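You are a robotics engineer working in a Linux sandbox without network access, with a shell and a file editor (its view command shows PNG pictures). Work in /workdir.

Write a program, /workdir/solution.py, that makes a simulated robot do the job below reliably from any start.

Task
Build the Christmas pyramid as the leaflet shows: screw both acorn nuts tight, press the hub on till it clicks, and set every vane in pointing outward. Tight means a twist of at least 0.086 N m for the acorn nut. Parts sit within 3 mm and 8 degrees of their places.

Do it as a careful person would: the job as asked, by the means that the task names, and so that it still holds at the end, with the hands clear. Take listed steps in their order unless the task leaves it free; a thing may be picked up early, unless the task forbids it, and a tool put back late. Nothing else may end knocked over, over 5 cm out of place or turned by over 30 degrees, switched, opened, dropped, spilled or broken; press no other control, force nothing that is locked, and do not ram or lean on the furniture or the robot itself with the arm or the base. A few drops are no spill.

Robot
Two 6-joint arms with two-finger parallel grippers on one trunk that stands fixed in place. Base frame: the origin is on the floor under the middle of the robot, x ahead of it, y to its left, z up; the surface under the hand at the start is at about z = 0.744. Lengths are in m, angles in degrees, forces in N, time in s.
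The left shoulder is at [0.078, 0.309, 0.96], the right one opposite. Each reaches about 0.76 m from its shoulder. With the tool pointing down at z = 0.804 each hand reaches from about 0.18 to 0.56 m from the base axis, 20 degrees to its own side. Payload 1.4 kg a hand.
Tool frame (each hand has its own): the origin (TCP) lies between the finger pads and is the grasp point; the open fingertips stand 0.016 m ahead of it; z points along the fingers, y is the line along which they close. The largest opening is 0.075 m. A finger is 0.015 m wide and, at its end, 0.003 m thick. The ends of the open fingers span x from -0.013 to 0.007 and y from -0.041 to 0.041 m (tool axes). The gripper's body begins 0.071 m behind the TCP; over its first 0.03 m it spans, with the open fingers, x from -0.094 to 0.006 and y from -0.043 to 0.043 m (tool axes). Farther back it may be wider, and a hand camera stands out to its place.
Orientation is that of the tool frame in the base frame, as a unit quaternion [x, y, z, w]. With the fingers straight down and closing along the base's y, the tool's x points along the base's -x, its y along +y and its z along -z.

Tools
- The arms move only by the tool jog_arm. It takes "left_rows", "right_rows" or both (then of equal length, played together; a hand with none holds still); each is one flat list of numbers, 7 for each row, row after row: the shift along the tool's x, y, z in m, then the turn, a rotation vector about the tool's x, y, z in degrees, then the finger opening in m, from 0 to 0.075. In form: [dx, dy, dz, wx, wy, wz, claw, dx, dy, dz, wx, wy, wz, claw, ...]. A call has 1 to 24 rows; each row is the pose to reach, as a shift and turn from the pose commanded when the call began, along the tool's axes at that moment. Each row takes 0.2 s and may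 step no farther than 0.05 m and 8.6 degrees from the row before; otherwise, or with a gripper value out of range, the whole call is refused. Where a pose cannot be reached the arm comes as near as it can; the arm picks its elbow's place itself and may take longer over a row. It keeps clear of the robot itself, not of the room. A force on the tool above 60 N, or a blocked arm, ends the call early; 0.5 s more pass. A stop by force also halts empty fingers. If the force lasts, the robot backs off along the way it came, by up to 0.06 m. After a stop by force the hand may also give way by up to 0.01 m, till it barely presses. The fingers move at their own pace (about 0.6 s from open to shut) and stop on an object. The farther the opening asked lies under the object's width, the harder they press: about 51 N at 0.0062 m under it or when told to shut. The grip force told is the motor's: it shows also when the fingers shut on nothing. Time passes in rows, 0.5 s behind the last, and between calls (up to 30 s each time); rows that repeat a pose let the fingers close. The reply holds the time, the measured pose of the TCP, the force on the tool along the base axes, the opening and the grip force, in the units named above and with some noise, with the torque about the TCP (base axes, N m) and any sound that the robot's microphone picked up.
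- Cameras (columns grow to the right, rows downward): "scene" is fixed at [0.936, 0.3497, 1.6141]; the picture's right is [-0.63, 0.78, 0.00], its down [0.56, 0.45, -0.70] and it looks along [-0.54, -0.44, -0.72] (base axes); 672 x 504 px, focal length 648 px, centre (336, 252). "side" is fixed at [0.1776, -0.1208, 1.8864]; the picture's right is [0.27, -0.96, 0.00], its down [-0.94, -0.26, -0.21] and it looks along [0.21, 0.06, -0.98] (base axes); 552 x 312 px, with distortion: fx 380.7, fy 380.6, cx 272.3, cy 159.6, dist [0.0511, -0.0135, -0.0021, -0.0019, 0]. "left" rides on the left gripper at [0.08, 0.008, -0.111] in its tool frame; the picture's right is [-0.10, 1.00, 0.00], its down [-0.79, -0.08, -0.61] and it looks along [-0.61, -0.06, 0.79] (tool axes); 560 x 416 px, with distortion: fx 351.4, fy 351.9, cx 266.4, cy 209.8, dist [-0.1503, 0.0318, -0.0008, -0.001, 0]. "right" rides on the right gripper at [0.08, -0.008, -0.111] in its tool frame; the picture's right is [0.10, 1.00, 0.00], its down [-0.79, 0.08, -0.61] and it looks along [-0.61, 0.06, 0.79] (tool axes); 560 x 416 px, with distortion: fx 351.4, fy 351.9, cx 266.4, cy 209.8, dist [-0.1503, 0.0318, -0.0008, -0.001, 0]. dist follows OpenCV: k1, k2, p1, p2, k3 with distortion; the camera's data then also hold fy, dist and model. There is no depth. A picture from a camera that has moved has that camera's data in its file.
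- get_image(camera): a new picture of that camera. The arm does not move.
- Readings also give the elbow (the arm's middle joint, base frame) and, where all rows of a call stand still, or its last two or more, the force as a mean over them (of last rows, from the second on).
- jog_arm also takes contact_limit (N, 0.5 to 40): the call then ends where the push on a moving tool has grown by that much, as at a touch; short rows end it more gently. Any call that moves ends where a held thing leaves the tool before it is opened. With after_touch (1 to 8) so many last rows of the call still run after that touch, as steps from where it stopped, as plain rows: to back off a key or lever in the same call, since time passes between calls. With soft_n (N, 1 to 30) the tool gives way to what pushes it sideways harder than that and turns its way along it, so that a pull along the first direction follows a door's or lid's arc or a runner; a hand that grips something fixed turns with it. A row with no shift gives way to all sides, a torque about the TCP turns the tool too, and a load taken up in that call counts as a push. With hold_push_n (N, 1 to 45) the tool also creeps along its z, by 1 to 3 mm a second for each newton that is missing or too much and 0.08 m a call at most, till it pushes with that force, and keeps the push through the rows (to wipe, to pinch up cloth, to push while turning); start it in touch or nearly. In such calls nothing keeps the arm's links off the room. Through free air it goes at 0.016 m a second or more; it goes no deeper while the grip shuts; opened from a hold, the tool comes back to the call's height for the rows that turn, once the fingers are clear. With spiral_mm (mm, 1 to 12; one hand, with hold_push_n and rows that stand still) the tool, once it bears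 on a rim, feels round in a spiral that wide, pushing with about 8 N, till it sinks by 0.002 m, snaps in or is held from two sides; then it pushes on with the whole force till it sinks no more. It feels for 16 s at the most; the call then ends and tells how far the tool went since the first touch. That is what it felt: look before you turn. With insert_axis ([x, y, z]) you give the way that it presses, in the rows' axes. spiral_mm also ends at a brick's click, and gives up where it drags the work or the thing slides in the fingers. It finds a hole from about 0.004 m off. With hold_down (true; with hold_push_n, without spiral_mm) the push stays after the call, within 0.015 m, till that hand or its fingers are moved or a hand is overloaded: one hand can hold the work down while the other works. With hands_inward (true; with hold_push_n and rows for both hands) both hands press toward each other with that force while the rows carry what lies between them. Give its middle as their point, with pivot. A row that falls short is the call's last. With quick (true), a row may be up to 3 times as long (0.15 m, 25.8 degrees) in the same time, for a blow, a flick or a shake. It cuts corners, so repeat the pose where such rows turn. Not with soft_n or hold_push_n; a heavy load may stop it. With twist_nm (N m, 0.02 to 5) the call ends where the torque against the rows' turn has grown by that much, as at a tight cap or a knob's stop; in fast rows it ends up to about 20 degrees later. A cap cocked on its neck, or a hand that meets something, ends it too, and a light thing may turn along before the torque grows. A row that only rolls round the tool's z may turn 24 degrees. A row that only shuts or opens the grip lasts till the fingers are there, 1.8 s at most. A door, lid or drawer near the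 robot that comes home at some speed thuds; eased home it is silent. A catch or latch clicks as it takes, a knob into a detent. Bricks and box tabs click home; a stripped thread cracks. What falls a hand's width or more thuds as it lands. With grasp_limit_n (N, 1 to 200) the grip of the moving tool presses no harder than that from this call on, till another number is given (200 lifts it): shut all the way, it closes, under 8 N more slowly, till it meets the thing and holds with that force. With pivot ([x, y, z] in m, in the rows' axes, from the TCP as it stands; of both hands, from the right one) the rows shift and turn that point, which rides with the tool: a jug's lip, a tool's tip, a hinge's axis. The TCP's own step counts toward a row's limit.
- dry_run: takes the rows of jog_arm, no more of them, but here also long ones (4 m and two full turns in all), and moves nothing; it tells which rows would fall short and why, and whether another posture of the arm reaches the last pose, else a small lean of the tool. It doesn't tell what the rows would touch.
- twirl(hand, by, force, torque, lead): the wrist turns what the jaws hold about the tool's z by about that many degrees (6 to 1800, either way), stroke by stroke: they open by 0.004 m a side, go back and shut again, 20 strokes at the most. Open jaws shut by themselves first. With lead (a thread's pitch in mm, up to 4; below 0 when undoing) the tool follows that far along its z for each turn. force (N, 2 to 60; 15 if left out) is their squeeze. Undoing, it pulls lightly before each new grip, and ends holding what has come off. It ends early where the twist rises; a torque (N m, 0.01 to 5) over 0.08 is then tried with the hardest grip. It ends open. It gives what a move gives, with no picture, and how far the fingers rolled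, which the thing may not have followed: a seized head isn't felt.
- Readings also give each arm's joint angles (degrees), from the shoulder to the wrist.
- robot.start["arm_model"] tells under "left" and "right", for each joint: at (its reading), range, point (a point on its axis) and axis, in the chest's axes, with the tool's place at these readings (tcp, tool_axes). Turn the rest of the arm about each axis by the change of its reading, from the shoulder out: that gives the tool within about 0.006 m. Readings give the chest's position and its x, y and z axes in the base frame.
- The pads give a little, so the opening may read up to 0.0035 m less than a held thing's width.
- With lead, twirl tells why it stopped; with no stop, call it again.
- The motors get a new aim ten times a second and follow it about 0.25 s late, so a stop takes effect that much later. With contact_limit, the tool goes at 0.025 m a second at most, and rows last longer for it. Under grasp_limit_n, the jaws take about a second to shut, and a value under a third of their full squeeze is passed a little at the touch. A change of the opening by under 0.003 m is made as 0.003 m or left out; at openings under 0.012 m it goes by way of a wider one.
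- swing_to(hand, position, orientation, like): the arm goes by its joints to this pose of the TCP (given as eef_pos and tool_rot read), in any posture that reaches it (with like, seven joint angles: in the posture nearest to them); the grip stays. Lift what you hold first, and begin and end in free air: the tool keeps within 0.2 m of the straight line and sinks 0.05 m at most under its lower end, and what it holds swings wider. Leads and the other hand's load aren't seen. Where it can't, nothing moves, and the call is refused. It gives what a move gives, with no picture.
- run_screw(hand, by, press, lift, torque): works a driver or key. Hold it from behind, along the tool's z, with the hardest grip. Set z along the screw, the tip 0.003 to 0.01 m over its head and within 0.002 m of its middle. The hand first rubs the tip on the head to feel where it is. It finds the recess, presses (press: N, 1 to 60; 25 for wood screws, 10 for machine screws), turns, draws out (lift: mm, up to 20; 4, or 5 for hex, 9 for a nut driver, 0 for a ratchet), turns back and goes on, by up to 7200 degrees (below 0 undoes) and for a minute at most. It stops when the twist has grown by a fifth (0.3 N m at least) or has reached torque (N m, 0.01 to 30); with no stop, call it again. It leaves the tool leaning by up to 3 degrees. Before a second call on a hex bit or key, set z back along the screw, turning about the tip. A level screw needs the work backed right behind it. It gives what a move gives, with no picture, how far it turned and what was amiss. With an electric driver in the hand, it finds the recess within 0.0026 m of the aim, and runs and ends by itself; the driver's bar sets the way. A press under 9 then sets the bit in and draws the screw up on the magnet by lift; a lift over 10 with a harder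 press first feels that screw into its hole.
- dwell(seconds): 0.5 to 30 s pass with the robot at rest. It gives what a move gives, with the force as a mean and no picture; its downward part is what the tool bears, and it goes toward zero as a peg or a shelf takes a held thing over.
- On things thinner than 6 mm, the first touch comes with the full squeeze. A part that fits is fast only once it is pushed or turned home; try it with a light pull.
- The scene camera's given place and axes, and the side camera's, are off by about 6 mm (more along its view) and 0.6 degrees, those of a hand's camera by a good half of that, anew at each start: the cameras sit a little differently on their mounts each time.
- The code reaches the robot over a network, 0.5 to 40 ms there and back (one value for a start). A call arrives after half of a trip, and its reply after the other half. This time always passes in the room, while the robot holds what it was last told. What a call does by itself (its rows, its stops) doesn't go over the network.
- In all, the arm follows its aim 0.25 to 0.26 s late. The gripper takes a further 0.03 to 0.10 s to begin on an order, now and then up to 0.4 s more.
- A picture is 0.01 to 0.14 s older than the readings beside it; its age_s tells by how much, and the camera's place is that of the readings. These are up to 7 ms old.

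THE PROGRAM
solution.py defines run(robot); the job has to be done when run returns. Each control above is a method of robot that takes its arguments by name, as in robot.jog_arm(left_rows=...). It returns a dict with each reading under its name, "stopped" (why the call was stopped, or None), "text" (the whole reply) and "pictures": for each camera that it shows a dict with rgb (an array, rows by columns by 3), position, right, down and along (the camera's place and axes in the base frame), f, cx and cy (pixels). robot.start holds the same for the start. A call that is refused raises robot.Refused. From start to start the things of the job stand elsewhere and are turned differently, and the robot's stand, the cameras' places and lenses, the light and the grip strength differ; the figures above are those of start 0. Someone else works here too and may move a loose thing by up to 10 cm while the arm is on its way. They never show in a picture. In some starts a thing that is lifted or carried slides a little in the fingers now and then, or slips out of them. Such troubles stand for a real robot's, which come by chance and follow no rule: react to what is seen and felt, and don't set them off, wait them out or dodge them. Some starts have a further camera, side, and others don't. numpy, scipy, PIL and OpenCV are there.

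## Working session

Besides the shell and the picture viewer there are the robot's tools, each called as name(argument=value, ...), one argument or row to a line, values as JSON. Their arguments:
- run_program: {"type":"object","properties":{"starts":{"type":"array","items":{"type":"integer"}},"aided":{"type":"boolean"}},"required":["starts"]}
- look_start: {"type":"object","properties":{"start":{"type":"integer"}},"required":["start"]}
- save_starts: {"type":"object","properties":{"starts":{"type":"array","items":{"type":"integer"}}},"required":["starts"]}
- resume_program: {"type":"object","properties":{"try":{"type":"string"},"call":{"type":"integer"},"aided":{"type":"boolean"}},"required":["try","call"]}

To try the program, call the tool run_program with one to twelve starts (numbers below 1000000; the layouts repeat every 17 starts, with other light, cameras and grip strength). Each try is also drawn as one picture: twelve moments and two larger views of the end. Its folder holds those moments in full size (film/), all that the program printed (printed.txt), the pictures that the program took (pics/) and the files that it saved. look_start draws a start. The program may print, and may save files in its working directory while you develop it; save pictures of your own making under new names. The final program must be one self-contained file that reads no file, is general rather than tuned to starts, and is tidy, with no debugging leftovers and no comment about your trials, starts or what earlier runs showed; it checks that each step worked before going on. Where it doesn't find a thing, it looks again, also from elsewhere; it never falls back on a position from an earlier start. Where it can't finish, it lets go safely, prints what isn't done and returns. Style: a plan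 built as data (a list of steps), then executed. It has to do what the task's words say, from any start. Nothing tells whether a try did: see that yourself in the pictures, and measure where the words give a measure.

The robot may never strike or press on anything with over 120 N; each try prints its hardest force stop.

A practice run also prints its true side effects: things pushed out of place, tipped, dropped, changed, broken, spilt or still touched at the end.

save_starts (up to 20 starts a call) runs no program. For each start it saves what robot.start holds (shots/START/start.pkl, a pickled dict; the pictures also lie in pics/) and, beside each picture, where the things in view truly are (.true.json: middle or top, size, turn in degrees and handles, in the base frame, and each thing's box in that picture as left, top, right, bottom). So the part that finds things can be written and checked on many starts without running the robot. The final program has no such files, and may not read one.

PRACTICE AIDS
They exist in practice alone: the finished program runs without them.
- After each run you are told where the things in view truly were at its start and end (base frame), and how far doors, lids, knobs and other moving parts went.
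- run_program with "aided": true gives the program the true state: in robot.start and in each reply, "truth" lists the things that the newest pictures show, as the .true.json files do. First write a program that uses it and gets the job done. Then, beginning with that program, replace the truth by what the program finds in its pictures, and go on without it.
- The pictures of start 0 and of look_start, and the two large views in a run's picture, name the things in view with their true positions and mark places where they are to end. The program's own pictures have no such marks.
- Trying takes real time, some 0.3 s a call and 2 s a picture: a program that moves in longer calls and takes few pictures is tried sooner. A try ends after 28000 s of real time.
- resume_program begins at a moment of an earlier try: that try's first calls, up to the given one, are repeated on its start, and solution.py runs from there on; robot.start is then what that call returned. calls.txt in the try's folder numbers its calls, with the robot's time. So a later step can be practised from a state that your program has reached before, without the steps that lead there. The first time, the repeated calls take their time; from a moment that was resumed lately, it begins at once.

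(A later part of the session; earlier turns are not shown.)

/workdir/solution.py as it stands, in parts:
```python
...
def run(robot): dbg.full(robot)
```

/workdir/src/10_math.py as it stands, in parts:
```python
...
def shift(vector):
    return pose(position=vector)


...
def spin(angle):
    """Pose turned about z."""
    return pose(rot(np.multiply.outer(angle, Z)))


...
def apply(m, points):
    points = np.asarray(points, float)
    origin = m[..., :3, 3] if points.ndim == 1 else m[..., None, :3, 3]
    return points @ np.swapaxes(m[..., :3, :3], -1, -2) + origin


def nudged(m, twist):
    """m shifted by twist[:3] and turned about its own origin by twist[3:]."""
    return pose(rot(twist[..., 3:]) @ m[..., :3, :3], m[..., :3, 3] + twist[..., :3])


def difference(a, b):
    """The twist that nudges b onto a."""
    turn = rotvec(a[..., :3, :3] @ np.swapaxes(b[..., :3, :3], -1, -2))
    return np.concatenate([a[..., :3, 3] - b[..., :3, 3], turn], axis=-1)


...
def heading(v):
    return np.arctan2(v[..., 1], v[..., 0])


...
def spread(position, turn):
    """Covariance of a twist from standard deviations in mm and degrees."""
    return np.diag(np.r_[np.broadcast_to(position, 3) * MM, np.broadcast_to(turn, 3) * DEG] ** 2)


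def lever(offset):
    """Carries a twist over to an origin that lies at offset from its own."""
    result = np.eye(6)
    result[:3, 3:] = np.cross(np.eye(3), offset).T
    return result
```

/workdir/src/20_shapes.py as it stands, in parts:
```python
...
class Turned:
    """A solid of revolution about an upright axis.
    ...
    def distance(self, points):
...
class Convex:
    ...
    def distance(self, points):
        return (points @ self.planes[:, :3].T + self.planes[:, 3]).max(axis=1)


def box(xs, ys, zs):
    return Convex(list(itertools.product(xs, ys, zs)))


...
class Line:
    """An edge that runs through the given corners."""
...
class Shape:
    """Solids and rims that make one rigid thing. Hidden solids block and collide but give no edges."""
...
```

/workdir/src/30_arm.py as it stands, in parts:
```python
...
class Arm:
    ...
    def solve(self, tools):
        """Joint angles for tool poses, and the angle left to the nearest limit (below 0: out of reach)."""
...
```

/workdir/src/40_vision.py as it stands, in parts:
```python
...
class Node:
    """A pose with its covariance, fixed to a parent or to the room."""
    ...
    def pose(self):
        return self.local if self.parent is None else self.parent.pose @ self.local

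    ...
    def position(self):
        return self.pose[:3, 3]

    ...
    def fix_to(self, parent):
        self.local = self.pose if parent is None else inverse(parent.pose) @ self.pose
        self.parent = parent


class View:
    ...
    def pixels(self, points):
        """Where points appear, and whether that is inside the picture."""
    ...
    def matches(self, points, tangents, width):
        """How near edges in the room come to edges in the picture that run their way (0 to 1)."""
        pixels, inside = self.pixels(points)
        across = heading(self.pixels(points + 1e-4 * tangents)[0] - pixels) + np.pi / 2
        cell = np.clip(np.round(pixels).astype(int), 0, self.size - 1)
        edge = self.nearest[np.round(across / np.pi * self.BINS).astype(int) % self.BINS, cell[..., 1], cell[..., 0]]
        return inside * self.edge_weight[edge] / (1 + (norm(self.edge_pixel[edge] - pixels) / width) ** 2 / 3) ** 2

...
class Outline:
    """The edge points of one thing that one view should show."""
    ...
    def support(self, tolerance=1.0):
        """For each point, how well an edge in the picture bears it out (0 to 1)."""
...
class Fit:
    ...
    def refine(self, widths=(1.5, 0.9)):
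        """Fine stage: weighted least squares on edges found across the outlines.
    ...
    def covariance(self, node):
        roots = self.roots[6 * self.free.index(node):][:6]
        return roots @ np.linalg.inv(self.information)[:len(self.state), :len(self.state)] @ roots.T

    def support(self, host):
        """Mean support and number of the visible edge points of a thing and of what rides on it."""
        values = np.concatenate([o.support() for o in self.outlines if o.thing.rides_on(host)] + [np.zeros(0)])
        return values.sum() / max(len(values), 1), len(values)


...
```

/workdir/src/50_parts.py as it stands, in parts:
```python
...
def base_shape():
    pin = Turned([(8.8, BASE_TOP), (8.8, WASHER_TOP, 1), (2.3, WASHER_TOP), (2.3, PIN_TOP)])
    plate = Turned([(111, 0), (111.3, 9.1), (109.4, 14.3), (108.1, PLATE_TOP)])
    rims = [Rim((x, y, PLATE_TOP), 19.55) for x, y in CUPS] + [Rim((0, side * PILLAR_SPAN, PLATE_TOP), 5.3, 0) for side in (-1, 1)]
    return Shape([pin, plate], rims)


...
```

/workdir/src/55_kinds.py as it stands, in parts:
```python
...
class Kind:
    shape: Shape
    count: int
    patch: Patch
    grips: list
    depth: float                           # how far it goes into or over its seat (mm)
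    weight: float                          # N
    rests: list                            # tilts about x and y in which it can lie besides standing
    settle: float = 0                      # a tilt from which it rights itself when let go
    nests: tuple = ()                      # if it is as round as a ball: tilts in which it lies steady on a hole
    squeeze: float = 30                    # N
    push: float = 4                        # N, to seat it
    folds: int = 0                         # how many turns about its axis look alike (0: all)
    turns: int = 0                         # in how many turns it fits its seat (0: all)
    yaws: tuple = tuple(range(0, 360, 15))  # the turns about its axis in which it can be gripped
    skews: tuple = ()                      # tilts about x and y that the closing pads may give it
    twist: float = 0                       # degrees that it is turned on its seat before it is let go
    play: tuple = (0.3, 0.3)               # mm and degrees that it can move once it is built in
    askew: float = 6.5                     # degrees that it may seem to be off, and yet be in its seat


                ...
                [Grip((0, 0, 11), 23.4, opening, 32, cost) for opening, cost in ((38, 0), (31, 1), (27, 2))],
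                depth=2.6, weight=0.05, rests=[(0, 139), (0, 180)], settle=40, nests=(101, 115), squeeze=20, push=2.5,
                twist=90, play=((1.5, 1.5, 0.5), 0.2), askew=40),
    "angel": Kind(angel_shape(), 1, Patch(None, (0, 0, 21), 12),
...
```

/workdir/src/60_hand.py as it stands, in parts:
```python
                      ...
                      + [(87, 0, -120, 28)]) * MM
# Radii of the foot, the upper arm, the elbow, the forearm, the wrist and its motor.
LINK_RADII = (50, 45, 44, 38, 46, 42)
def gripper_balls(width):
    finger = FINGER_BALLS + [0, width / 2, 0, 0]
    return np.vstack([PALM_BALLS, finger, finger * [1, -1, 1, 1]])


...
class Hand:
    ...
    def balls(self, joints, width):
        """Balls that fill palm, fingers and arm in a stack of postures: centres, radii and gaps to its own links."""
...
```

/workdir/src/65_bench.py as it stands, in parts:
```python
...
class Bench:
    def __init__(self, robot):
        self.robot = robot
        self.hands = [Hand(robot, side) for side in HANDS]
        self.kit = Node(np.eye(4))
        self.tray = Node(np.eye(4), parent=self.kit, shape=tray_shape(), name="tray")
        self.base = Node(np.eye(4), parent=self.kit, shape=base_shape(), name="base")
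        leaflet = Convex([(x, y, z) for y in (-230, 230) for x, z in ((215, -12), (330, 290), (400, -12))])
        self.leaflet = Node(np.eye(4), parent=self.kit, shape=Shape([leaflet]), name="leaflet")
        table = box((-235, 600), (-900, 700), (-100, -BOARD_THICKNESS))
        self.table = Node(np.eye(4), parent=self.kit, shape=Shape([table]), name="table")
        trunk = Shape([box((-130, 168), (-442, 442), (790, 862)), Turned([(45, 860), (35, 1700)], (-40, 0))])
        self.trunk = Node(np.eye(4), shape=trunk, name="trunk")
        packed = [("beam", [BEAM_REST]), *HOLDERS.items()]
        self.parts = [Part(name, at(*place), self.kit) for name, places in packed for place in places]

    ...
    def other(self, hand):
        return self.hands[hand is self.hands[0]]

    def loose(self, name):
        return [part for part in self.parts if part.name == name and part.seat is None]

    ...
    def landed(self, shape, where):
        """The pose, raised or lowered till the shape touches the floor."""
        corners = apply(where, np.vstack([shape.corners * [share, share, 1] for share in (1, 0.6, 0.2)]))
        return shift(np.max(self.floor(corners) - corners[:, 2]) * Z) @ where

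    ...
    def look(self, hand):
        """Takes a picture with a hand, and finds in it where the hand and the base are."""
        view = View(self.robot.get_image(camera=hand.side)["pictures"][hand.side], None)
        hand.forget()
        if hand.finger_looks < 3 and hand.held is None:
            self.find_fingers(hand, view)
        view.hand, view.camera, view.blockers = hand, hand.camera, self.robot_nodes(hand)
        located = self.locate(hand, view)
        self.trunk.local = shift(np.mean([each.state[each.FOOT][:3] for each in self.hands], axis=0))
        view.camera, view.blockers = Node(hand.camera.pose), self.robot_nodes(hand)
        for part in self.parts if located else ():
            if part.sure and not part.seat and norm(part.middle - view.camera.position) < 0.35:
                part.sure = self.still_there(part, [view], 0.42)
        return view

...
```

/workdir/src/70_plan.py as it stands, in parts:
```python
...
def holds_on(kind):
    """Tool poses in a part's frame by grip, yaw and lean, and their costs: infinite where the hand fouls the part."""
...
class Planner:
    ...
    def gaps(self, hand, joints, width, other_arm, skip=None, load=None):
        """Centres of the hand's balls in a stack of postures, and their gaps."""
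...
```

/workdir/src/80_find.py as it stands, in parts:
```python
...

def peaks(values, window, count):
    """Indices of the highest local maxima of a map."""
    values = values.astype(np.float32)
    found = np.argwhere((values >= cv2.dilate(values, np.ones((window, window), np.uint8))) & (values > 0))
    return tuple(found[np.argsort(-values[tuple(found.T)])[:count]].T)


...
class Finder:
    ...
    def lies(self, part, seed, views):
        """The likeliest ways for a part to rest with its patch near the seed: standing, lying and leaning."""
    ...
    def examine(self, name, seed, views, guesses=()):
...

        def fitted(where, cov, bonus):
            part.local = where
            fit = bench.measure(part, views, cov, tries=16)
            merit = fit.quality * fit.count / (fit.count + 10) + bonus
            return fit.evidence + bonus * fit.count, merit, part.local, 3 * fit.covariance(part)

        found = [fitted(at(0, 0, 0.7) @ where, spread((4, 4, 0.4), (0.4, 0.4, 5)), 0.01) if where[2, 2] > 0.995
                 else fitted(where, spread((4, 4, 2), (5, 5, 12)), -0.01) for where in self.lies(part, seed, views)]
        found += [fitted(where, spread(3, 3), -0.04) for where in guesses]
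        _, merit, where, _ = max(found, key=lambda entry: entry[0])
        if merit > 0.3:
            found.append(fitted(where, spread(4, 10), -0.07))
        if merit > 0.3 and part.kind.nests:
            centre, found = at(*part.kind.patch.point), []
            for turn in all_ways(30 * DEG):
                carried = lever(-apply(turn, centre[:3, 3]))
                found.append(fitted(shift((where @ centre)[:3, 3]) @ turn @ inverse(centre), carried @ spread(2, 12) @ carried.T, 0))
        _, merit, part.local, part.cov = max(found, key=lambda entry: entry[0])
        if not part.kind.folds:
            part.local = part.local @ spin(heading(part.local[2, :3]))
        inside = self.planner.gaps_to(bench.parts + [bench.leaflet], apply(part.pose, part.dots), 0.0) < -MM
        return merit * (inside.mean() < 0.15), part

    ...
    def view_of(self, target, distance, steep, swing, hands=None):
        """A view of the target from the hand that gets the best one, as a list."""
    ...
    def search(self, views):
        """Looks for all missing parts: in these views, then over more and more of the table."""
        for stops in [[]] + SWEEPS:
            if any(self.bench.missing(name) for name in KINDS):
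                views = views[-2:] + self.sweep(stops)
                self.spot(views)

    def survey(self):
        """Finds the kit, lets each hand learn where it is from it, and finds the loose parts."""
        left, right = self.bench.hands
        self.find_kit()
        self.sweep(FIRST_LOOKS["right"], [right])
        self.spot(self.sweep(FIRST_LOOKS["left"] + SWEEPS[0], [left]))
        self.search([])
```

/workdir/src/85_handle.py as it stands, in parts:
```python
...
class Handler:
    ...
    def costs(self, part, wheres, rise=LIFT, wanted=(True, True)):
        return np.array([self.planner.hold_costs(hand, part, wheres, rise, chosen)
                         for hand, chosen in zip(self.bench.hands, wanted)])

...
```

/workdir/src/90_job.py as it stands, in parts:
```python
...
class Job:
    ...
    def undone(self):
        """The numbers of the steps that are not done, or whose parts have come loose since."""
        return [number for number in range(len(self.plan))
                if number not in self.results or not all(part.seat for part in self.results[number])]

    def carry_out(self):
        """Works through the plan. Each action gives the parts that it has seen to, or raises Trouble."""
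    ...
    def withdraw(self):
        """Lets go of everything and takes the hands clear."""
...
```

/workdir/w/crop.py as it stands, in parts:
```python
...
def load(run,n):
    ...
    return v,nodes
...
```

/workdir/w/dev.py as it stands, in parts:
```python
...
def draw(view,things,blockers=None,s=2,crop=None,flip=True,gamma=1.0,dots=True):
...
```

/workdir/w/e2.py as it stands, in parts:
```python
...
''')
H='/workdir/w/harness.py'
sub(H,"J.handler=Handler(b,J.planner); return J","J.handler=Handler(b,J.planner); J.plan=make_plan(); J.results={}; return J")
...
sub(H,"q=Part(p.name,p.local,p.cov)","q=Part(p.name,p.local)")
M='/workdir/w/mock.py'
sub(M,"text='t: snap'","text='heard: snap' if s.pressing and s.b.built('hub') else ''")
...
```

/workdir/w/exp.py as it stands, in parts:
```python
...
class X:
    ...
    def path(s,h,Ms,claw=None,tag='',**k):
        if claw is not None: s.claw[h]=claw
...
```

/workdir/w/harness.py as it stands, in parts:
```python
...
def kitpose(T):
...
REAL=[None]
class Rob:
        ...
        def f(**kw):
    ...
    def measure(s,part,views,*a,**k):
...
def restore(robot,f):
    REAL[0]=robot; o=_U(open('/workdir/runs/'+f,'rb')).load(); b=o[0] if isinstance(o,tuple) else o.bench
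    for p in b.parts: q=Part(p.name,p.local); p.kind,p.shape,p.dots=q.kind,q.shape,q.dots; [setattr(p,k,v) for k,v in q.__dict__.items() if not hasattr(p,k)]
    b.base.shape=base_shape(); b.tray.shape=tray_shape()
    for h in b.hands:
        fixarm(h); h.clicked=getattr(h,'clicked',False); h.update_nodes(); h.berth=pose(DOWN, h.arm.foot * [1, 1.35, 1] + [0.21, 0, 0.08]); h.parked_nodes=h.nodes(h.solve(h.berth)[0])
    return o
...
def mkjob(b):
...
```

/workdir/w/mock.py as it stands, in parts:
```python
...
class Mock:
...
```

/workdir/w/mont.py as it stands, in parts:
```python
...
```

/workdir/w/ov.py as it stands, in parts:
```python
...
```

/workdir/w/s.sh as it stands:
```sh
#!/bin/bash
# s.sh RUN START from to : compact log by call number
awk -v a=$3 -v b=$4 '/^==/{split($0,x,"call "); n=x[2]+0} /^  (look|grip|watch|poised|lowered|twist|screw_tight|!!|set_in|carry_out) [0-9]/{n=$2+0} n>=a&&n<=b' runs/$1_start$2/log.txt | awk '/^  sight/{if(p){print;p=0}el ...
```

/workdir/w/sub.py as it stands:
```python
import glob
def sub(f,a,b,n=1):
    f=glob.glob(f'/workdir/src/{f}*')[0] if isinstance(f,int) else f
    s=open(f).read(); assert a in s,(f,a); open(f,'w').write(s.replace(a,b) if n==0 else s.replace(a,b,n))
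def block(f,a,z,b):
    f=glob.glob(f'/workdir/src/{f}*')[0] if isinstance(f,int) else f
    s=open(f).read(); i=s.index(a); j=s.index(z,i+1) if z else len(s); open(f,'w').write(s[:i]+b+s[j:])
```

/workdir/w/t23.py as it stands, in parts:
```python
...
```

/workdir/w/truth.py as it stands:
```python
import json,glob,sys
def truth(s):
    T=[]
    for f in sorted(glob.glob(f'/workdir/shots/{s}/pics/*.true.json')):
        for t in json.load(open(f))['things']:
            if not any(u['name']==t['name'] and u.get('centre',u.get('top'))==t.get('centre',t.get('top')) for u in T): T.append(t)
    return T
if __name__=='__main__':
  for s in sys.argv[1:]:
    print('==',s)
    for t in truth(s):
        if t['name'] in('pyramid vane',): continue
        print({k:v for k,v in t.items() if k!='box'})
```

```bash
cd /workdir/w; python - <<'E'
from sub import *
block(80,'''        def fitted(where, cov, bonus):''','''        _, merit, part.local, part.cov =''','''        def fitted(where, cov, bonus):
            part.local = where
            fit = bench.measure(part, views, cov, tries=16)
            merit = fit.quality * fit.count / (fit.count + 10) + bonus
            return fit.evidence + (bonus - part.kind.grain) * fit.count, merit, part.local, 3 * fit.covariance(part)

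        found = [fitted(at(0, 0, 0.7) @ where, spread((4, 4, 0.4), (0.4, 0.4, 5)), 0.01) if where[2, 2] > 0.995
                 else fitted(where, spread((4, 4, 2), (5, 5, 12)), -0.01) for where in self.lies(part, seed, views)]
        found += [fitted(where, spread(3, 3), -0.04) for where in guesses]
        _, merit, where, _ = max(found, key=lambda entry: entry[0])
        if merit > 0.3:
            centre = np.array(part.kind.patch.point) * MM
            for turn in all_ways(30 * DEG) if part.kind.nests else [pose(where[:3, :3])]:
                tumbled, carried = shift(apply(where, centre)) @ turn @ shift(-centre), lever(-apply(turn, centre))
                found.append(fitted(tumbled, carried @ spread(3, 11) @ carried.T, -0.06))
''')
sub(80,'''def peaks(''','''def all_ways(step):
    """Turns that point the z axis every way, about a step apart."""
    return [spin(yaw) @ pose(rot(tilt * Y)) for tilt in np.arange(0, np.pi + step / 2, step)
            for yaw in np.linspace(0, 2 * np.pi, int(2 * np.pi * abs(np.sin(tilt)) / step) + 1, endpoint=False)]


def peaks(''')
sub(55,"    squeeze: float = 30 ","    grain: float = 0                       # the share of an outline that its ribs bear out by chance\n    squeeze: float = 30 ")
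sub(55,'''nests=(101, 115), squeeze=20, push=2.5,
                twist''','''nests=(101, 115), grain=0.15,
                squeeze=20, push=2.5, twist''')
E
cat t30.py t31.py; cd ..; X="look\|sight\|follow\|poised\|lowered" w/s.sh 034 48 182 230 | head -20;  X="look\|sight\|follow\|poised\|lowered" w/s.sh 034 48 364 420 | head -20
```

```text
from t23 import *
for f in sys.argv[2:]:
    b,k=restore(None,f); J=mkjob(b); print(f,b.kit.position,heading(b.kit.pose[:3,0])/DEG)
    for p in b.loose(sys.argv[1].replace('_',' ')):
        c=J.handler.costs(p,[p.pose]).min(axis=(1,2,3,4)); print(p.position*1000,apply(inverse(b.kit.pose),p.position)/MM,b.kit.pose[:3,:3].T@p.axis,c)
        if c.min()>4:
            for h in b.hands: why(J,h,p,p.pose,top=4)
from mock import *
for f in sys.argv[2:]:
    b,k=restore(None,f); J=mkjob(b); M=REAL[0]=Mock(b); M.J=J; out.clear(); t=time.process_time()
    J.plan=[s for s in J.plan if s.name==sys.argv[1] and s.action=='set in'][:1]
    L=b.loose(sys.argv[1]); p0=[p.position for p in L]
    S=Handler.shove
    def sh(s,p): a=p.position; S(s,p); print('shoved',(p.position-a)/MM)
    J.handler.shove=lambda p:sh(J.handler,p)
    J.carry_out(); print(f,J.undone(),out,time.process_time()-t)
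 still_there angel q 0.74 130 [-0.2 0.1 0.5 1.2 -1. 0] 0.67/56 0.64/74
== set in tea light attempt 0 call 182 t 349
 choose take tea light R pose 0 grip 0 yaw 165 lean -7 cost 1.1
 pick tea light q 0.00 0 [-2. -0.3 -0.1 0 0 0]
set in tea light: the tea light is not between the fingers
== set in tea light attempt 1 call 193 t 382
 inspect tea light [-168. 134. 1.] tilt 0
 examine 0.44 tea light [-167. 143. 21.] tilt 84
 examine 0.76 tea light [-137. 132. 1.] tilt 0
 choose take tea light R pose 0 grip 0 yaw 75 lean -7 cost 1.1
 pick tea light q 0.72 136 [0.1 -0.2 0 0 -0.6 0.1]
 grip 208 [-0.1 -0.4 0.3 0.1 -0.1 0] w 36.8
 watch 213 2 angle 69 dist 311
 sits [0.3 -0.3 -0.6 -0.1 0.3 0]
 still_there tea light q 0.84 147 [0.5 0.5 -0.8 1.9 -0.9 0] 0.76/51 0.83/96
== set in tea light attempt 0 call 226 t 455
 choose take tea light R pose 0 grip 0 yaw 75 lean 14 cost 1.5
 still_there tea light q 0.86 44 [0 0.1 -0.4 0.4 -0.1 0] 0.92/12 0.79/32
 still_there tea light q 0.89 96 [0 0.3 -0.1 0.6 -0.3 0] 0.89/45 0.83/51
 still_there angel q 0.79 101 [-0.7 -0.2 0.2 -0.3 0.4 0] 0.77/53 0.75/48
 still_there tea light q 0.81 98 [-0.7 -0.8 -0.6 -0.1 -0.1 0] 0.92/53 0.68/45
 still_there spruce q 0.76 116 [0.3 -0.3 0.4 -0.6 -0.4 0] 0.84/57 0.66/59
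 still_there tea light q 0.84 15 [0.4 -0.3 -0.3 0.5 -0.4 0] 0.74/6 0.80/9
== set in beam attempt 0 call 364 t 745
 choose take beam L pose 0 grip 0 yaw 90 lean -164 cost inf
 choose take beam L pose 0 grip 0 yaw 90 lean -164 cost inf
 choose stopover beam L pose 0 grip 0 yaw 90 lean -164 cost inf
set in beam: the beam cannot be taken where it lies
== set in beam attempt 1 call 364 t 745
 inspect beam [-159. 0 8.] tilt 0
 examine 0.77 beam [-159. -1. 9.] tilt 3
 choose take beam L pose 0 grip 0 yaw 90 lean -164 cost inf
 choose take beam L pose 0 grip 0 yaw 90 lean -164 cost inf
 choose stopover beam L pose 0 grip 0 yaw 90 lean -164 cost inf
set in beam: the beam cannot be taken where it lies
== set in beam attempt 2 call 369 t 758
 inspect beam [-159. -1. 9.] tilt 3
```

```bash
cd /workdir/w; export OMP_NUM_THREADS=1 OPENBLAS_NUM_THREADS=1; python t30.py beam 034_start48/ck_364.pkl; cat t23.py | head -24; grep -B3 -A4 "pick tea light q 0.00" ../runs/034_start48/log.txt | cut -c1-120; python ov.py 34.48 2 600 $(grep -B3 "pick tea light q 0.00" ../runs/034_start48/log.txt | awk '/look/{print $2}' | tail -1) 366 367 368 369
```

```text
034_start48/ck_364.pkl [ 0.36 -0.07  0.75] -4.703255740945759
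[205.82 -54.   760.95] [-159.    0.    8.] [0. 0. 1.] [inf inf]
   left (0, 44, 8) 270 54 room [20.32 20.9  15.31] gap -16.2 (0, 4) [ 51.  23. 155. -46.  55. -28.]
   left (0, 44, 8) 270 42 room [28.77 30.22 25.61] gap -16.3 (0, 8) [ 55.  18. 146. -23.  64. -30.]
   left (0, 44, 8) 270 50 room [22.87 23.81 18.48] gap -16.7 (0, 4) [ 52.  21. 152. -38.  59. -29.]
   left (0, 44, 8) 270 35 room [34.59 36.32 32.54] gap -17.1 (0, 8) [ 58.  19. 140. -11.  69. -30.]
   right (0, 44, 8) 90 -35 room [  7.58   4.12 -11.92] gap -14.5 (0, 15) [ 71.  68.  60.  80.  96. -10.]
   right (0, 44, 8) 90 -28 room [17.92 14.01  3.13] gap -15.2 (0, 15) [ 71.  60.  72.  70.  95. -12.]
   right (0, 44, 8) 90 -21 room [27.75 23.46 14.68] gap -15.9 (0, 15) [ 70.  52.  82.  60.  93. -13.]
   right (0, 22, 8) 90 -35 room [13.24  9.63 -2.51] gap -16.3 (0, 15) [ 71.  63.  71.  75.  96. -11.]
from harness import *
def why(J,h,part,where,rise=LIFT,top=6):
    local,c0=holds_on(part.kind); b=J.bench; P=J.planner; out=[]
    for i in np.argwhere(c0<np.inf):
        i=tuple(i); g=part.kind.grips[i[0]]; T=where@local[i]
        if T[2,2]>.1 or abs(T[2,1])>.42: continue
        st=np.array([T,shift(rise*Z)@T,T@at(0,0,-g.back)]); q,room=h.solve(st)
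        if room.min()<-25*DEG: continue
        cen,gp=P.gaps(h,q,g.opening*MM,b.other(h).parked_nodes,part); k=np.unravel_index(gp.argmin(),gp.shape)
        out.append((min(room.min()/DEG-2.5,gp.min()/MM),g.point,part.kind.yaws[i[1]],LEANS[i[2]],'room',room/DEG,'gap %.1f'%(gp.min()/MM),tuple(map(int,k)),np.round(q[0]/DEG)))
    for o in sorted(out,key=lambda e:-e[0])[:top]: print('  ',h.side,*o[1:])
if __name__=='__main__':
  for a in sys.argv[1:]:
    s,n=a.split(':'); b,V=restore(None,f'found{s}.pkl'); J=mkjob(b); print(a,b.kit.position,heading(b.kit.pose[:3,0])/DEG)
    for p in b.loose(n):
        c=J.handler.costs(p,[p.pose]).min(axis=(1,2,3,4)); print(p.position*1000,apply(inverse(b.kit.pose),p.position)/MM,b.kit.pose[:3,:3].T@p.axis,c)
        if c.min()>6:
            for h in b.hands: why(J,h,p,p.pose,top=3)
== set in tea light attempt 0 call 182 t 349 wall 464 cpu 45
 choose take tea light R pose 0 grip 0 yaw 165 lean -7 cost 1.1
  look 188 r q 0.71 [-0.7 -1.7  0.2  0.  -0.  -0.2] base [0.  0.1 0. ] 
  pick tea light q 0.00 0 [-2.  -0.3 -0.1 -0.   0.  -0. ]
set in tea light: the tea light is not between the fingers
== set in tea light attempt 1 call 193 t 382 wall 490 cpu 46
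 inspect tea light [-168.  134.    1.] tilt 0
  look 198 l q 0.83 [ 2.1 -0.8  0.8 -0.1  0.5 -0.3] base [ 0.3 -2.4  0. ] 
```

View /workdir/w/a.png

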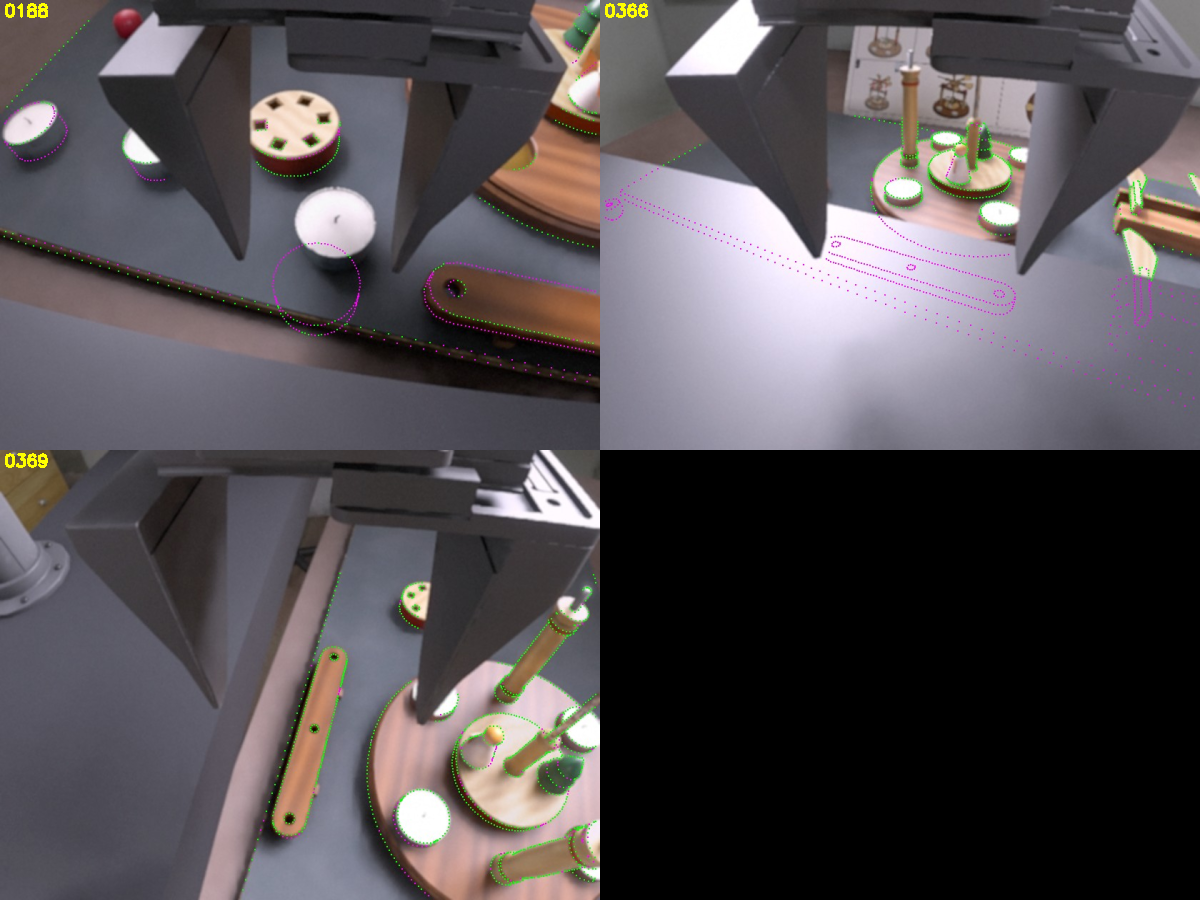

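```bash
cd /workdir/w; export OMP_NUM_THREADS=1 OPENBLAS_NUM_THREADS=1; cat > t41.py <<'E'
from crop import *
for run,ck_ in(('34.48','034_start48/ck_364.pkl'),('34.46',None),('34.39',None)):
    d='034_start'+run[3:]; ck_=ck_ or d+'/'+os.path.basename(sorted(glob.glob('/workdir/runs/'+d+'/ck_3*'))[0])
    b,_=restore(None,ck_); T=b.trunk.pose; print(run,'trunk shift',T[:3,3]/MM,[np.round(tw(h.state[h.FOOT]),1) for h in b.hands],'kit',b.kit.position/MM)
    S=[h.stand for h in b.hands]; T=nudged(S[0],difference(S[1],S[0])/2)
    V=[load(run,f[-8:-4])[0] for f in sorted(glob.glob('/workdir/runs/'+d+'/v0[0-3]??.pkl'))]
    xs=np.arange(140,185,1.); zs=np.arange(770,880,1.); ys=np.arange(-300,300,12.); M=np.zeros((len(xs),len(zs))); N=M.copy()
    for v in V:
        P=apply(T,np.stack(np.meshgrid(xs,ys,zs,indexing='ij'),-1)*MM); ins=v.pixels(P)[1]
        if ins.mean()<.1: continue
        M+=v.matches(P,np.broadcast_to(Y,P.shape),2.).sum(1); N+=ins.sum(1)
    M/=N+50; i,j=peaks(M,7,5); print([(xs[a],zs[c],round(float(M[a,c]),2)) for a,c in zip(i,j)])
    if run=='34.48':
        cv2.imwrite('a.png',np.hstack([draw(load(run,n)[0],[b.trunk],s=1.2,gamma=.6) for n in(188,369)]))
E
python t41.py | sed 's/np.float64//g'
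```

```text
34.48 trunk shift [11.22 -4.67 -2.03] [array([ 4.4, -5.9, -2.7, -0.2, -1.2,  0.3]), array([18. , -3.5, -1.4, -0.1, -0.5,  0.4])] kit [364.29 -67.04 752.95]
[((144.0), (795.0), 0.42), ((145.0), (859.0), 0.27), ((184.0), (772.0), 0.26), ((177.0), (770.0), 0.26), ((165.0), (804.0), 0.23)]
34.46 trunk shift [-3.99 -2.61 -2.02] [array([ 6. , -3.1, -2.9, -0. , -1. ,  0.3]), array([-14. ,  -2.1,  -1.1,   0.1,  -1. ,   0.1])] kit [369.45   3.69 752.79]
[((160.0), (793.0), 0.61), ((161.0), (857.0), 0.35), ((183.0), (770.0), 0.22), ((160.0), (770.0), 0.11), ((161.0), (867.0), 0.1)]
34.39 trunk shift [ 7.94 -2.43  5.1 ] [array([-0.4, -4.3,  5.3,  0. , -0.4, -0.2]), array([16.3, -0.6,  4.9, -0. , -0.3, -0. ])] kit [387.46 -19.04 752.12]
[((159.0), (793.0), 0.54), ((167.0), (795.0), 0.46), ((142.0), (789.0), 0.43), ((160.0), (857.0), 0.4), ((171.0), (857.0), 0.32)]
```

View /workdir/w/a.png

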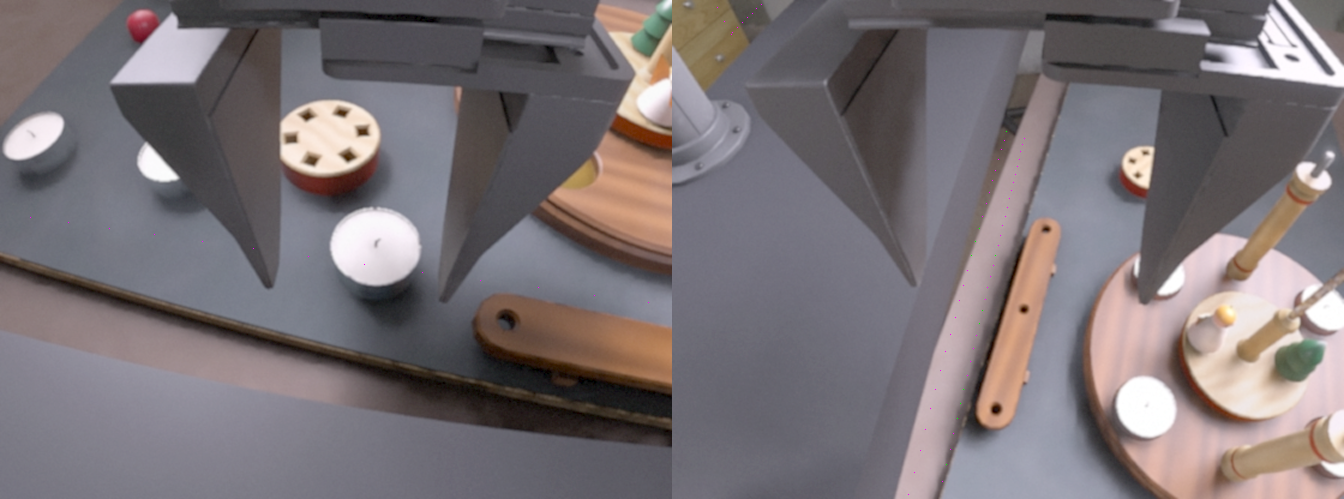

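```bash
cd /workdir/w; grep -ho "the arm would meet[^;]*\|leant on[^)]*" ../runs/0*/log.txt | sed -E 's/[0-9.]+/N/g' | sort | uniq -c; grep -n "trunk" ../src/*.py | cut -c1-150; python - <<'E'
from sub import *
sub(65,'''        trunk = Shape([box((-130, 168), (-442, 442), (790, 862)), Turned([(45, 860), (35, 1700)], (-40, 0))])
        self.trunk = Node(np.eye(4), shape=trunk, name="trunk")
''','''        self.trunk = Node(at(12, 0, 4), shape=TRUNK_SHAPE, name="trunk")
''')
sub(65,'''        self.trunk.local = shift(np.mean([each.state[each.FOOT][:3] for each in self.hands], axis=0))
''','')
sub(60,'''# Radii of the foot''','''# The shelf that the arms stand on, with its front edges, and the mast.
TRUNK_SHAPE = Shape([], [Line([(160, -350, z), (160, 350, z)]) for z in (793, 858)],
                    [box((-130, 160), (-442, 442), (793, 858)), Turned([(45, 860), (35, 1700)], (-40, 0))])
# Radii of the foot''')
sub(80,'''    def survey(self):''','''    def find_shelf(self):
        """The robot's shelf may all but overhang the kit, so it pays to know its edge, and keep just off it."""
        bench, guess = self.bench, self.bench.trunk.local
        edge = np.array([0.19, bench.kit.position[1], 0.79])
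        views = [view for hand, swing in zip(bench.hands, (10, 40)) for view in self.view_of(edge, 0.26, 55, swing, [hand])]
        bench.trunk.local = np.eye(4)
        fit = bench.measure(bench.trunk, views, spread((10, 0, 5), (0, 0, 0.7)), tries=300)
        bench.trunk.local = at(4, 0, 4) @ bench.trunk.local if fit.quality > 0.45 and fit.count > 30 else guess

    def survey(self):''')
sub(80,'''        self.search([])
''','''        self.find_shelf()
        self.search([])
''')
E
grep -n "class Line" -A14 ../src/20_shapes.py; cat > t42.py <<'E'
from crop import *
for run in '34.48 34.46 34.39 34.44 34.42 34.35'.split():
    V=[(f[-8:-4],load(run,f[-8:-4])[0]) for f in sorted(glob.glob('/workdir/runs/034_start'+run[3:]+'/v0[0-4]??.pkl'))]
    t=Node(np.eye(4),shape=TRUNK_SHAPE); C=[(len(Outline(v,t,[]).points),n,v) for n,v in V]; C=[c for c in C if c[0]>12]
    A=sorted([c for c in C if c[2].camera.position[0]<.16],key=lambda c:-c[0]); B=sorted([c for c in C if c[2].camera.position[0]>.18],key=lambda c:-c[0])
    for a,b in list(zip(A,B))[:3]:
        t.local=np.eye(4); t.cov=spread((10,0,5),(0,0,.7)); f=Fit([a[2],b[2]],[t],[t],[t]).search(300,6).refine()
        print(run,a[:2],b[:2],'q %.2f'%f.quality,f.count,np.round(tw(difference(t.local,np.eye(4))),1)[[0,2,5]],['%.2f'%o.support().mean() for o in f.outlines])
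E
export OMP_NUM_THREADS=1 OPENBLAS_NUM_THREADS=1; python t42.py
```

```text
     87 leant on something, up to N N']
    321 the arm would meet the other arm
      1 the arm would meet the robot's body
../src/65_bench.py:18:        trunk = Shape([box((-130, 168), (-442, 442), (790, 862)), Turned([(45, 860), (35, 1700)], (-40, 0))])
../src/65_bench.py:19:        self.trunk = Node(np.eye(4), shape=trunk, name="trunk")
../src/65_bench.py:25:        return [self.tray, self.base, self.leaflet, self.trunk] + self.parts
../src/65_bench.py:74:        self.trunk.local = shift(np.mean([each.state[each.FOOT][:3] for each in self.hands], axis=0))
../src/80_find.py:61:        views = [View(picture, Node(camera_pose(picture), spread(7, 0.5)), bench.robot_nodes() + [bench.trunk])
148:class Line:
149-    """An edge that runs through the given corners."""
150-
151-    def __init__(self, corners):
152-        self.corners = np.asarray(corners, float) * MM
153-
154-    def edges(self, eye, step):
155-        points, index = points_along(self.corners[:-1], self.corners[1:], step)
156-        return points, unit(np.diff(self.corners, axis=0))[index]
157-
158-
159-class Shape:
160-    """Solids and rims that make one rigid thing. Hidden solids block and collide but give no edges."""
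161-
162-    def __init__(self, solids, rims=(), hidden=()):
34.48 (47, '0200') (56, '0393') q 0.73 99 [-4.3  1.2  0.1] ['0.89', '0.60']
34.48 (46, '0378') (55, '0375') q 0.72 97 [-3.9  1.1 -0. ] ['0.84', '0.62']
34.48 (46, '0384') (55, '0381') q 0.74 99 [-3.9  1.3 -0. ] ['0.85', '0.64']
34.46 (72, '0456') (59, '0057') q 0.77 130 [-2.5 -0.7  0.1] ['0.83', '0.66']
34.46 (32, '0283') (58, '0045') q 0.78 127 [-2.  -0.6  0. ] ['0.85', '0.63']
34.46 (16, '0278') (58, '0061') q 0.75 73 [-2.2 -0.6 -0. ] ['0.90', '0.64']
34.39 (28, '0398') (39, '0012') q 0.60 79 [14.6 -5.2  0.1] ['0.77', '0.50']
34.39 (26, '0024') (38, '0050') q 0.80 60 [ 7.6  5.7 -0.1] ['0.86', '0.71']
34.39 (21, '0270') (35, '0021') q 0.77 55 [ 7.6  3.1 -0.1] ['0.87', '0.69']
34.44 (15, '0462') (43, '0030') q 0.57 56 [0.7 1.3 0.2] ['0.78', '0.49']
```

```bash
cd /workdir/w; grep -B3 "robot's body" ../runs/0*/log.txt | cut -c1-220; python - <<'E'
from sub import *
sub(80,'''        bench.trunk.local = at(4, 0, 4) @ bench.trunk.local if fit.quality > 0.45 and fit.count > 30 else guess
''','''        margin = at(np.interp(fit.quality, (0.45, 0.7), (10, 4)), 0, 4)
        bench.trunk.local = margin @ bench.trunk.local if fit.quality > 0.45 and fit.count > 30 else guess
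''')
sub('/workdir/w/harness.py','''    b.base.shape=base_shape()''','''    if not b.trunk.shape.rims: b.trunk.local=at(8 if 'start48' not in f else 0,0,4)
    b.trunk.shape=TRUNK_SHAPE; b.base.shape=base_shape()''')
E
sed -n 162,172p ../src/20_shapes.py; export OMP_NUM_THREADS=1 OPENBLAS_NUM_THREADS=1; cat mock.py | tail -32
```

```text
../runs/031_start48/log.txt-  examine 0.81 angel [ 35. 298.   1.] tilt 0
../runs/031_start48/log.txt- inspect nut [-210.  366.  -12.] tilt 0
../runs/031_start48/log.txt-  look 20 l q 0.66 [ 0.3  0.4 -0.   0.   0.  -0.1] base [0. 0. 0.] 
../runs/031_start48/log.txt:  !! 22 jog_arm ["left hand out of reach, approached as far as the arm can: row 10 (row 10: the arm would meet the robot's body; short by 0.003 m and 2.0 degrees)"]
    def __init__(self, solids, rims=(), hidden=()):
        self.drawn = list(solids) + list(rims)
        self.solids = list(solids) + list(hidden)
        self.corners = np.vstack([solid.corners for solid in self.solids])
        self.bounds = [(solid.corners.min(axis=0), solid.corners.max(axis=0)) for solid in self.solids]
        self.centre = (self.corners.min(axis=0) + self.corners.max(axis=0)) / 2
        self.radius = norm(self.corners - self.centre).max()

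    def edges(self, eye, step):
        points, tangents = zip(*(item.edges(eye, step) for item in self.drawn))
        return np.vstack(points), np.vstack(tangents)
Bench.look=lambda s,h:s.robot.get_image(camera=h.side) and types.SimpleNamespace(camera=Node(np.eye(4)))
Bench.still_there=lambda *a:True
W0=Handler.watch
def wa(s,t):
    W0(s,t); p=s.hold.hand.held.position; out.append('[%.0f %.0f]'%(angle_between(*[p-h.camera.position for h in s.bench.hands])/DEG,norm(p-s.watchers[0].camera.position)*100) if len(s.watchers)>1 else '[NONE]')
Handler.watch=wa
Bench.measure=lambda *a,**k:types.SimpleNamespace(quality=.8,count=100,evidence=45)
Bench.follow=lambda *a:1
def insp(s,p):
    t=apply(p.pose,np.array(p.kind.patch.point)*MM); v=[v for sw in(-40,40) for v in s.view_of(t,.21+1.2*p.shape.radius,50,sw)]; p.sure=True
    if getattr(p,'moved',0) and p.tilt<45*DEG: p.local=s.bench.landed(p.shape,pose(tilt_onto(p.axis,Z)@p.local[:3,:3],p.position))
    p.moved=1
    if not p.kind.folds: p.local=p.local@spin(heading(p.local[2,:3]))
    if len(v)<2: print('  few views',p.name)
    return v
Finder.inspect=insp
S0=Part.sits_in
def si(p,seat,*a):
    r=S0(p,seat); d=difference(p.pose,p.home(seat))
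    return norm(d[:3])<.006
Part.sits_in=si
C0=Handler.cheapest; out=[]
def ch(s,p,c):
    if sys._getframe(1).f_code.co_name=='pick' or c.min()==np.inf: return C0(s,p,c)
    i=np.unravel_index(np.argmin(c),c.shape); out.append('%s%s:%s%d/%.1f'%({'stopover':'STOP-','turn_rotor':'TURN-','turning_hold':'span%d-'%(15*i[1])}.get(sys._getframe(1).f_code.co_name,''),p.name[:3],'LR'[i[0]],LEANS[i[4]],c.min())); return C0(s,p,c)
Handler.cheapest=ch
def main(s):
    b,V=restore(None,f'found{s}.pkl'); J=mkjob(b); M=REAL[0]=Mock(b); M.J=J; t=time.process_time(); out.clear(); b.robot.n=0
    J.plan=[st for st in make_plan() if st.name not in KINDS or not b.missing(st.name)]
    J.carry_out(); J.withdraw(); und=J.undone(); print(s,'UNDONE %d'%len(und) if und else 'ok','cpu %.0f t %.0f calls %d'%(time.process_time()-t,M.t,b.robot.n),' '.join(out),flush=True)
if __name__=='__main__':
    for s in sys.argv[1:]: main(s)
```

```bash
cd /workdir/w; python - <<'E'
from sub import *
sub('/workdir/w/harness.py','if not b.trunk.shape.rims:','if not isinstance(b.trunk.shape.drawn[0],Line):')
sub('/workdir/w/mock.py',"restore(None,f'found{s}.pkl')","restore(None,s if '/' in s else f'found{s}.pkl')")
sub('/workdir/w/mock.py',"    J.carry_out(); J.withdraw()","    if '/' in s: J.results=V\n    J.carry_out(); J.withdraw()")
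E
cat > t43.py <<'E'
from mock import *
f=sys.argv[1]
for tilt,yaw in[(180,0)]+[(139,y) for y in(0,90,180,270)]:
    b,k=restore(None,f); J=mkjob(b); M=REAL[0]=Mock(b); M.J=J; out.clear(); t=time.process_time()
    J.plan=[s for s in J.plan if s.name=='nut' and s.action=='set in']
    for p in b.loose('nut'): p.fix_to(None); p.local=b.landed(p.shape,shift(p.middle)@spin(yaw*DEG)@pose(rot(tilt*DEG*Y))@at(0,0,-9))
    J.carry_out(); print(tilt,yaw,J.undone(),*[o for o in out if o[0]!='['],'%.0f'%(time.process_time()-t),flush=True)
E
export OMP_NUM_THREADS=1 OPENBLAS_NUM_THREADS=1; (timeout 570 python t43.py 034_start44/ck_374.pkl > o1.txt 2>&1 & timeout 570 python mock.py 034_start48/ck_364.pkl > o2.txt 2>&1; wait); cat o1.txt o2.txt | cut -c1-700
```

```text
180 0 [] nut:L164/1.6 STOP-nut:L148/9.6 nut:L84/3.7 nut:L164/1.7 STOP-nut:L156/11.4 nut:L140/0.8 STOP-nut:L108/6.5 nut:L62/2.6 26
139 0 [] nut:L140/0.9 STOP-nut:L116/6.8 nut:L62/2.6 nut:L124/1.3 STOP-nut:L124/7.0 nut:L76/3.2 17
139 90 [] nut:L140/0.9 STOP-nut:L108/6.5 nut:L62/2.6 nut:L-156/1.6 STOP-nut:L-132/9.2 nut:L84/3.6 17
139 180 [] nut:L-140/0.9 STOP-nut:L-132/7.6 nut:L84/3.6 nut:L-156/1.3 STOP-nut:L-156/10.4 nut:L140/0.8 STOP-nut:L108/6.5 nut:L62/2.6 24
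139 270 [] nut:L-140/0.9 STOP-nut:L116/7.6 nut:L62/2.6 nut:L116/1.6 STOP-nut:L116/6.9 nut:L62/2.6 18
  !! 323 jog_arm ['heard: snap']
  !! 324 jog_arm ['heard: snap']
  !! 325 jog_arm ['heard: snap']
  !! 345 jog_arm ['heard: snap']
  !! 370 jog_arm ['heard: snap']
  !! 394 jog_arm ['heard: snap']
  !! 419 jog_arm ['heard: snap']
  !! 442 jog_arm ['heard: snap']
set in vane: the vane cannot be taken where it lies
set in vane: the vane cannot be taken where it lies
set in vane: the vane cannot be taken where it lies
  few views vane
set in vane: the vane cannot be taken where it lies
  few views vane
set in vane: the vane cannot be taken where it lies
  few views vane
set in vane: the vane cannot be taken where it lies
034_start48/ck_364.pkl UNDONE 2 cpu 28 t 915 calls 462 bea:R0/2.2 [92 35] nut:L7/1.1 [73 31] span195-nut:R7/4.3 nut:L164/3.5 STOP-nut:L164/10.7 nut:L76/3.4 [102 31] span195-nut:R0/4.0 hub:R7/1.1 [103 41] van:R-7/3.6 [66 32] van:R7/2.2 [70 33] van:R-7/3.8 [83 44] van:R7/2.2 [83 34] van:R7/2.2 [101 35]
```

```bash
cd /workdir/w; export OMP_NUM_THREADS=1 OPENBLAS_NUM_THREADS=1; python t30.py vane 034_start48/ck_364.pkl | cut -c1-150; python - <<'E'
from harness import *
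for s in range(17):
    try: K=kitpose(truth(s)); print(s,np.round(K[:3,3]/MM),round(heading(K[:3,0])/DEG,1),end='; ')
    except Exception as e: print(s,'?',end='; ')
E
```

```text
034_start48/ck_364.pkl [ 0.36 -0.07  0.75] -4.703255740945759
[ 205.02 -234.54  763.05] [-145.  -180.    10.1] [0. 0. 1.] [ inf 2.33]
[ 198.46 -314.27  763.05] [-145.  -260.    10.1] [0. 0. 1.] [inf inf]
   right (9, 0, 21) 0 -7 room [25.92 28.7  30.39] gap -33.4 (1, 23) [ -5.   5. 149.  27.  88.   1.]
   right (9, 0, 21) 0 0 room [20.03 23.38 24.34] gap -48.2 (2, 23) [ -5.  -3. 155.  22.  88.   1.]
   right (16, 0, 21) 0 7 room [15.55 19.38 19.66] gap -48.3 (2, 23) [ -5. -10. 159.  18.  88.   1.]
   right (9, 0, 21) 0 7 room [14.17 18.13 18.46] gap -50.2 (2, 23) [ -6. -12. 161.  18.  88.   1.]
[ 191.9  -394.    763.05] [-145.  -340.    10.1] [0. 0. 1.] [inf 2.2]
[ 354.51 -246.84  763.05] [   5.  -180.    10.1] [0. 0. 1.] [ inf 0.73]
[ 347.95 -326.57  763.05] [   5.  -260.    10.1] [0. 0. 1.] [ inf 0.75]
[ 341.39 -406.3   763.05] [   5.  -340.    10.1] [0. 0. 1.] [ inf 0.72]
0 [ 438. -167.  756.] -5.8; 1 [445. -87. 749.] 2.8; 2 [459.  49. 752.] 0.8; 3 [421. -53. 745.] -4.8; 4 [ 505. -117.  754.] -1.4; 5 [383. -16. 747.] 0.0; 6 [530. -21. 757.] -6.6; 7 [ 471. -199.  753.] -7.0; 8 [537. -91. 750.] -6.8; 9 [ 549. -189.  760.] -4.3; 10 [480.  19. 749.] -0.6; 11 [391. -16. 761.] -4.5; 12 [374.   3. 754.] 1.8; 13 [ 454. -100.  754.] -3.2; 14 [370. -61. 752.] -4.9; 15 [479.  -4. 747.] 3.9; 16 [400.  -5. 748.] -6.9; 
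```

```bash
cd /workdir/w; export OMP_NUM_THREADS=1 OPENBLAS_NUM_THREADS=1; cat > t44.py <<'E'
from harness import *
k=KINDS['vane']; T,c=holds_on(k)
for g in range(2):
    for y in range(2): print(g,y,LEANS[c[g,y]<np.inf][[0,-1]])
b,_=restore(None,'034_start48/ck_364.pkl'); J=mkjob(b); h=b.hands[1]; p=b.loose('vane')[1]; print(np.round(h.arm.limits/DEG).tolist(),h.arm.foot,apply(h.stand,h.arm.foot),h.arm.points[1])
for lean in(-7,-14,-21,-28):
    t=p.pose@T[0,0,list(LEANS).index(lean)]; q,room=h.solve(np.array([t,shift(LIFT*Z)@t,t@at(0,0,-35)]))
    cen,gp=J.planner.gaps(h,q,.022,b.other(h).parked_nodes,p); own=h.balls(q,.022)[2]
    print(lean,room/DEG,gp.min(1)/MM,gp.argmin(1),own.min(1)/MM,cen[0,23]/MM)
    B=gripper_balls(.0069); print('   own part',[round(float((s.distance(apply(T[0,0,list(LEANS).index(lean)],B[:,:3]))-B[:,3]).min()/MM),1) for s in k.shape.solids])
E
python t44.py
```

```text
0 0 [-7 84]
0 1 [-35  54]
1 0 [-140   84]
1 1 [-42  46]
[[-148.0, 173.0], [-88.0, 118.0], [22.0, 175.0], [-88.0, 88.0], [2.0, 178.0], [-118.0, 118.0]] [ 0.06 -0.3   0.92] [ 0.08 -0.3   0.92] [ 0.07 -0.29  0.96]
-7 [25.92 28.7  30.39] [-20.16 -33.42 -29.93] [23 23 23] [-20.16 -33.42 -29.93] [ 136.03 -309.16  922.87]
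   own part [2.6, -0.0, 3.5]
-14 [31.82 34.03 36.55] [-10.1  -16.76  -8.04] [23 23 23] [-10.1  -16.76  -8.04] [ 153.43 -310.59  930.56]
   own part [3.0, -0.0, 1.1]
-21 [37.7  39.36 40.69] [ 1.91 -0.98  7.99] [24 23 23] [ 4.87 -0.98  7.99] [ 171.63 -312.08  936.08]
   own part [3.0, -0.0, -1.1]
-28 [43.54 37.86 35.57] [ 1.75 10.33 14.  ] [ 24  23 156] [19.41 10.33 23.95] [ 190.36 -313.63  939.32]
   own part [2.5, -0.0, -2.2]
```

```bash
cd /workdir/w; export OMP_NUM_THREADS=1 OPENBLAS_NUM_THREADS=1; cat > t44.py <<'E'
from harness import *
import dataclasses
b,_=restore(None,'034_start48/ck_364.pkl'); J=mkjob(b); h=b.hands[1]; p=b.loose('vane')[1]
for x,z in((4,23),(4,25),(7,24),(7,25),(9,25),(1,24)):
    k=p.kind=dataclasses.replace(KINDS['vane'],grips=[Grip((x,0,z),6.9,20,30,1)]); T,c=holds_on(k)
    C=J.handler.costs(p,[p.pose])[1,0,0,0]; print(x,z,[l for l in LEANS[c[0,0]<np.inf] if -60<l<0],LEANS[C<np.inf],C[C<np.inf])
E
python t44.py | sed 's/np.int64//g'; python ov.py 34.36 2 700 852:680:250:120 923:650:240:140
```

```text
4 23 [(-21), (-14), (-7)] [] []
4 25 [] [] []
7 24 [(-14), (-7)] [] []
7 25 [] [] []
9 25 [] [] []
1 24 [(-21), (-14), (-7)] [] []
```

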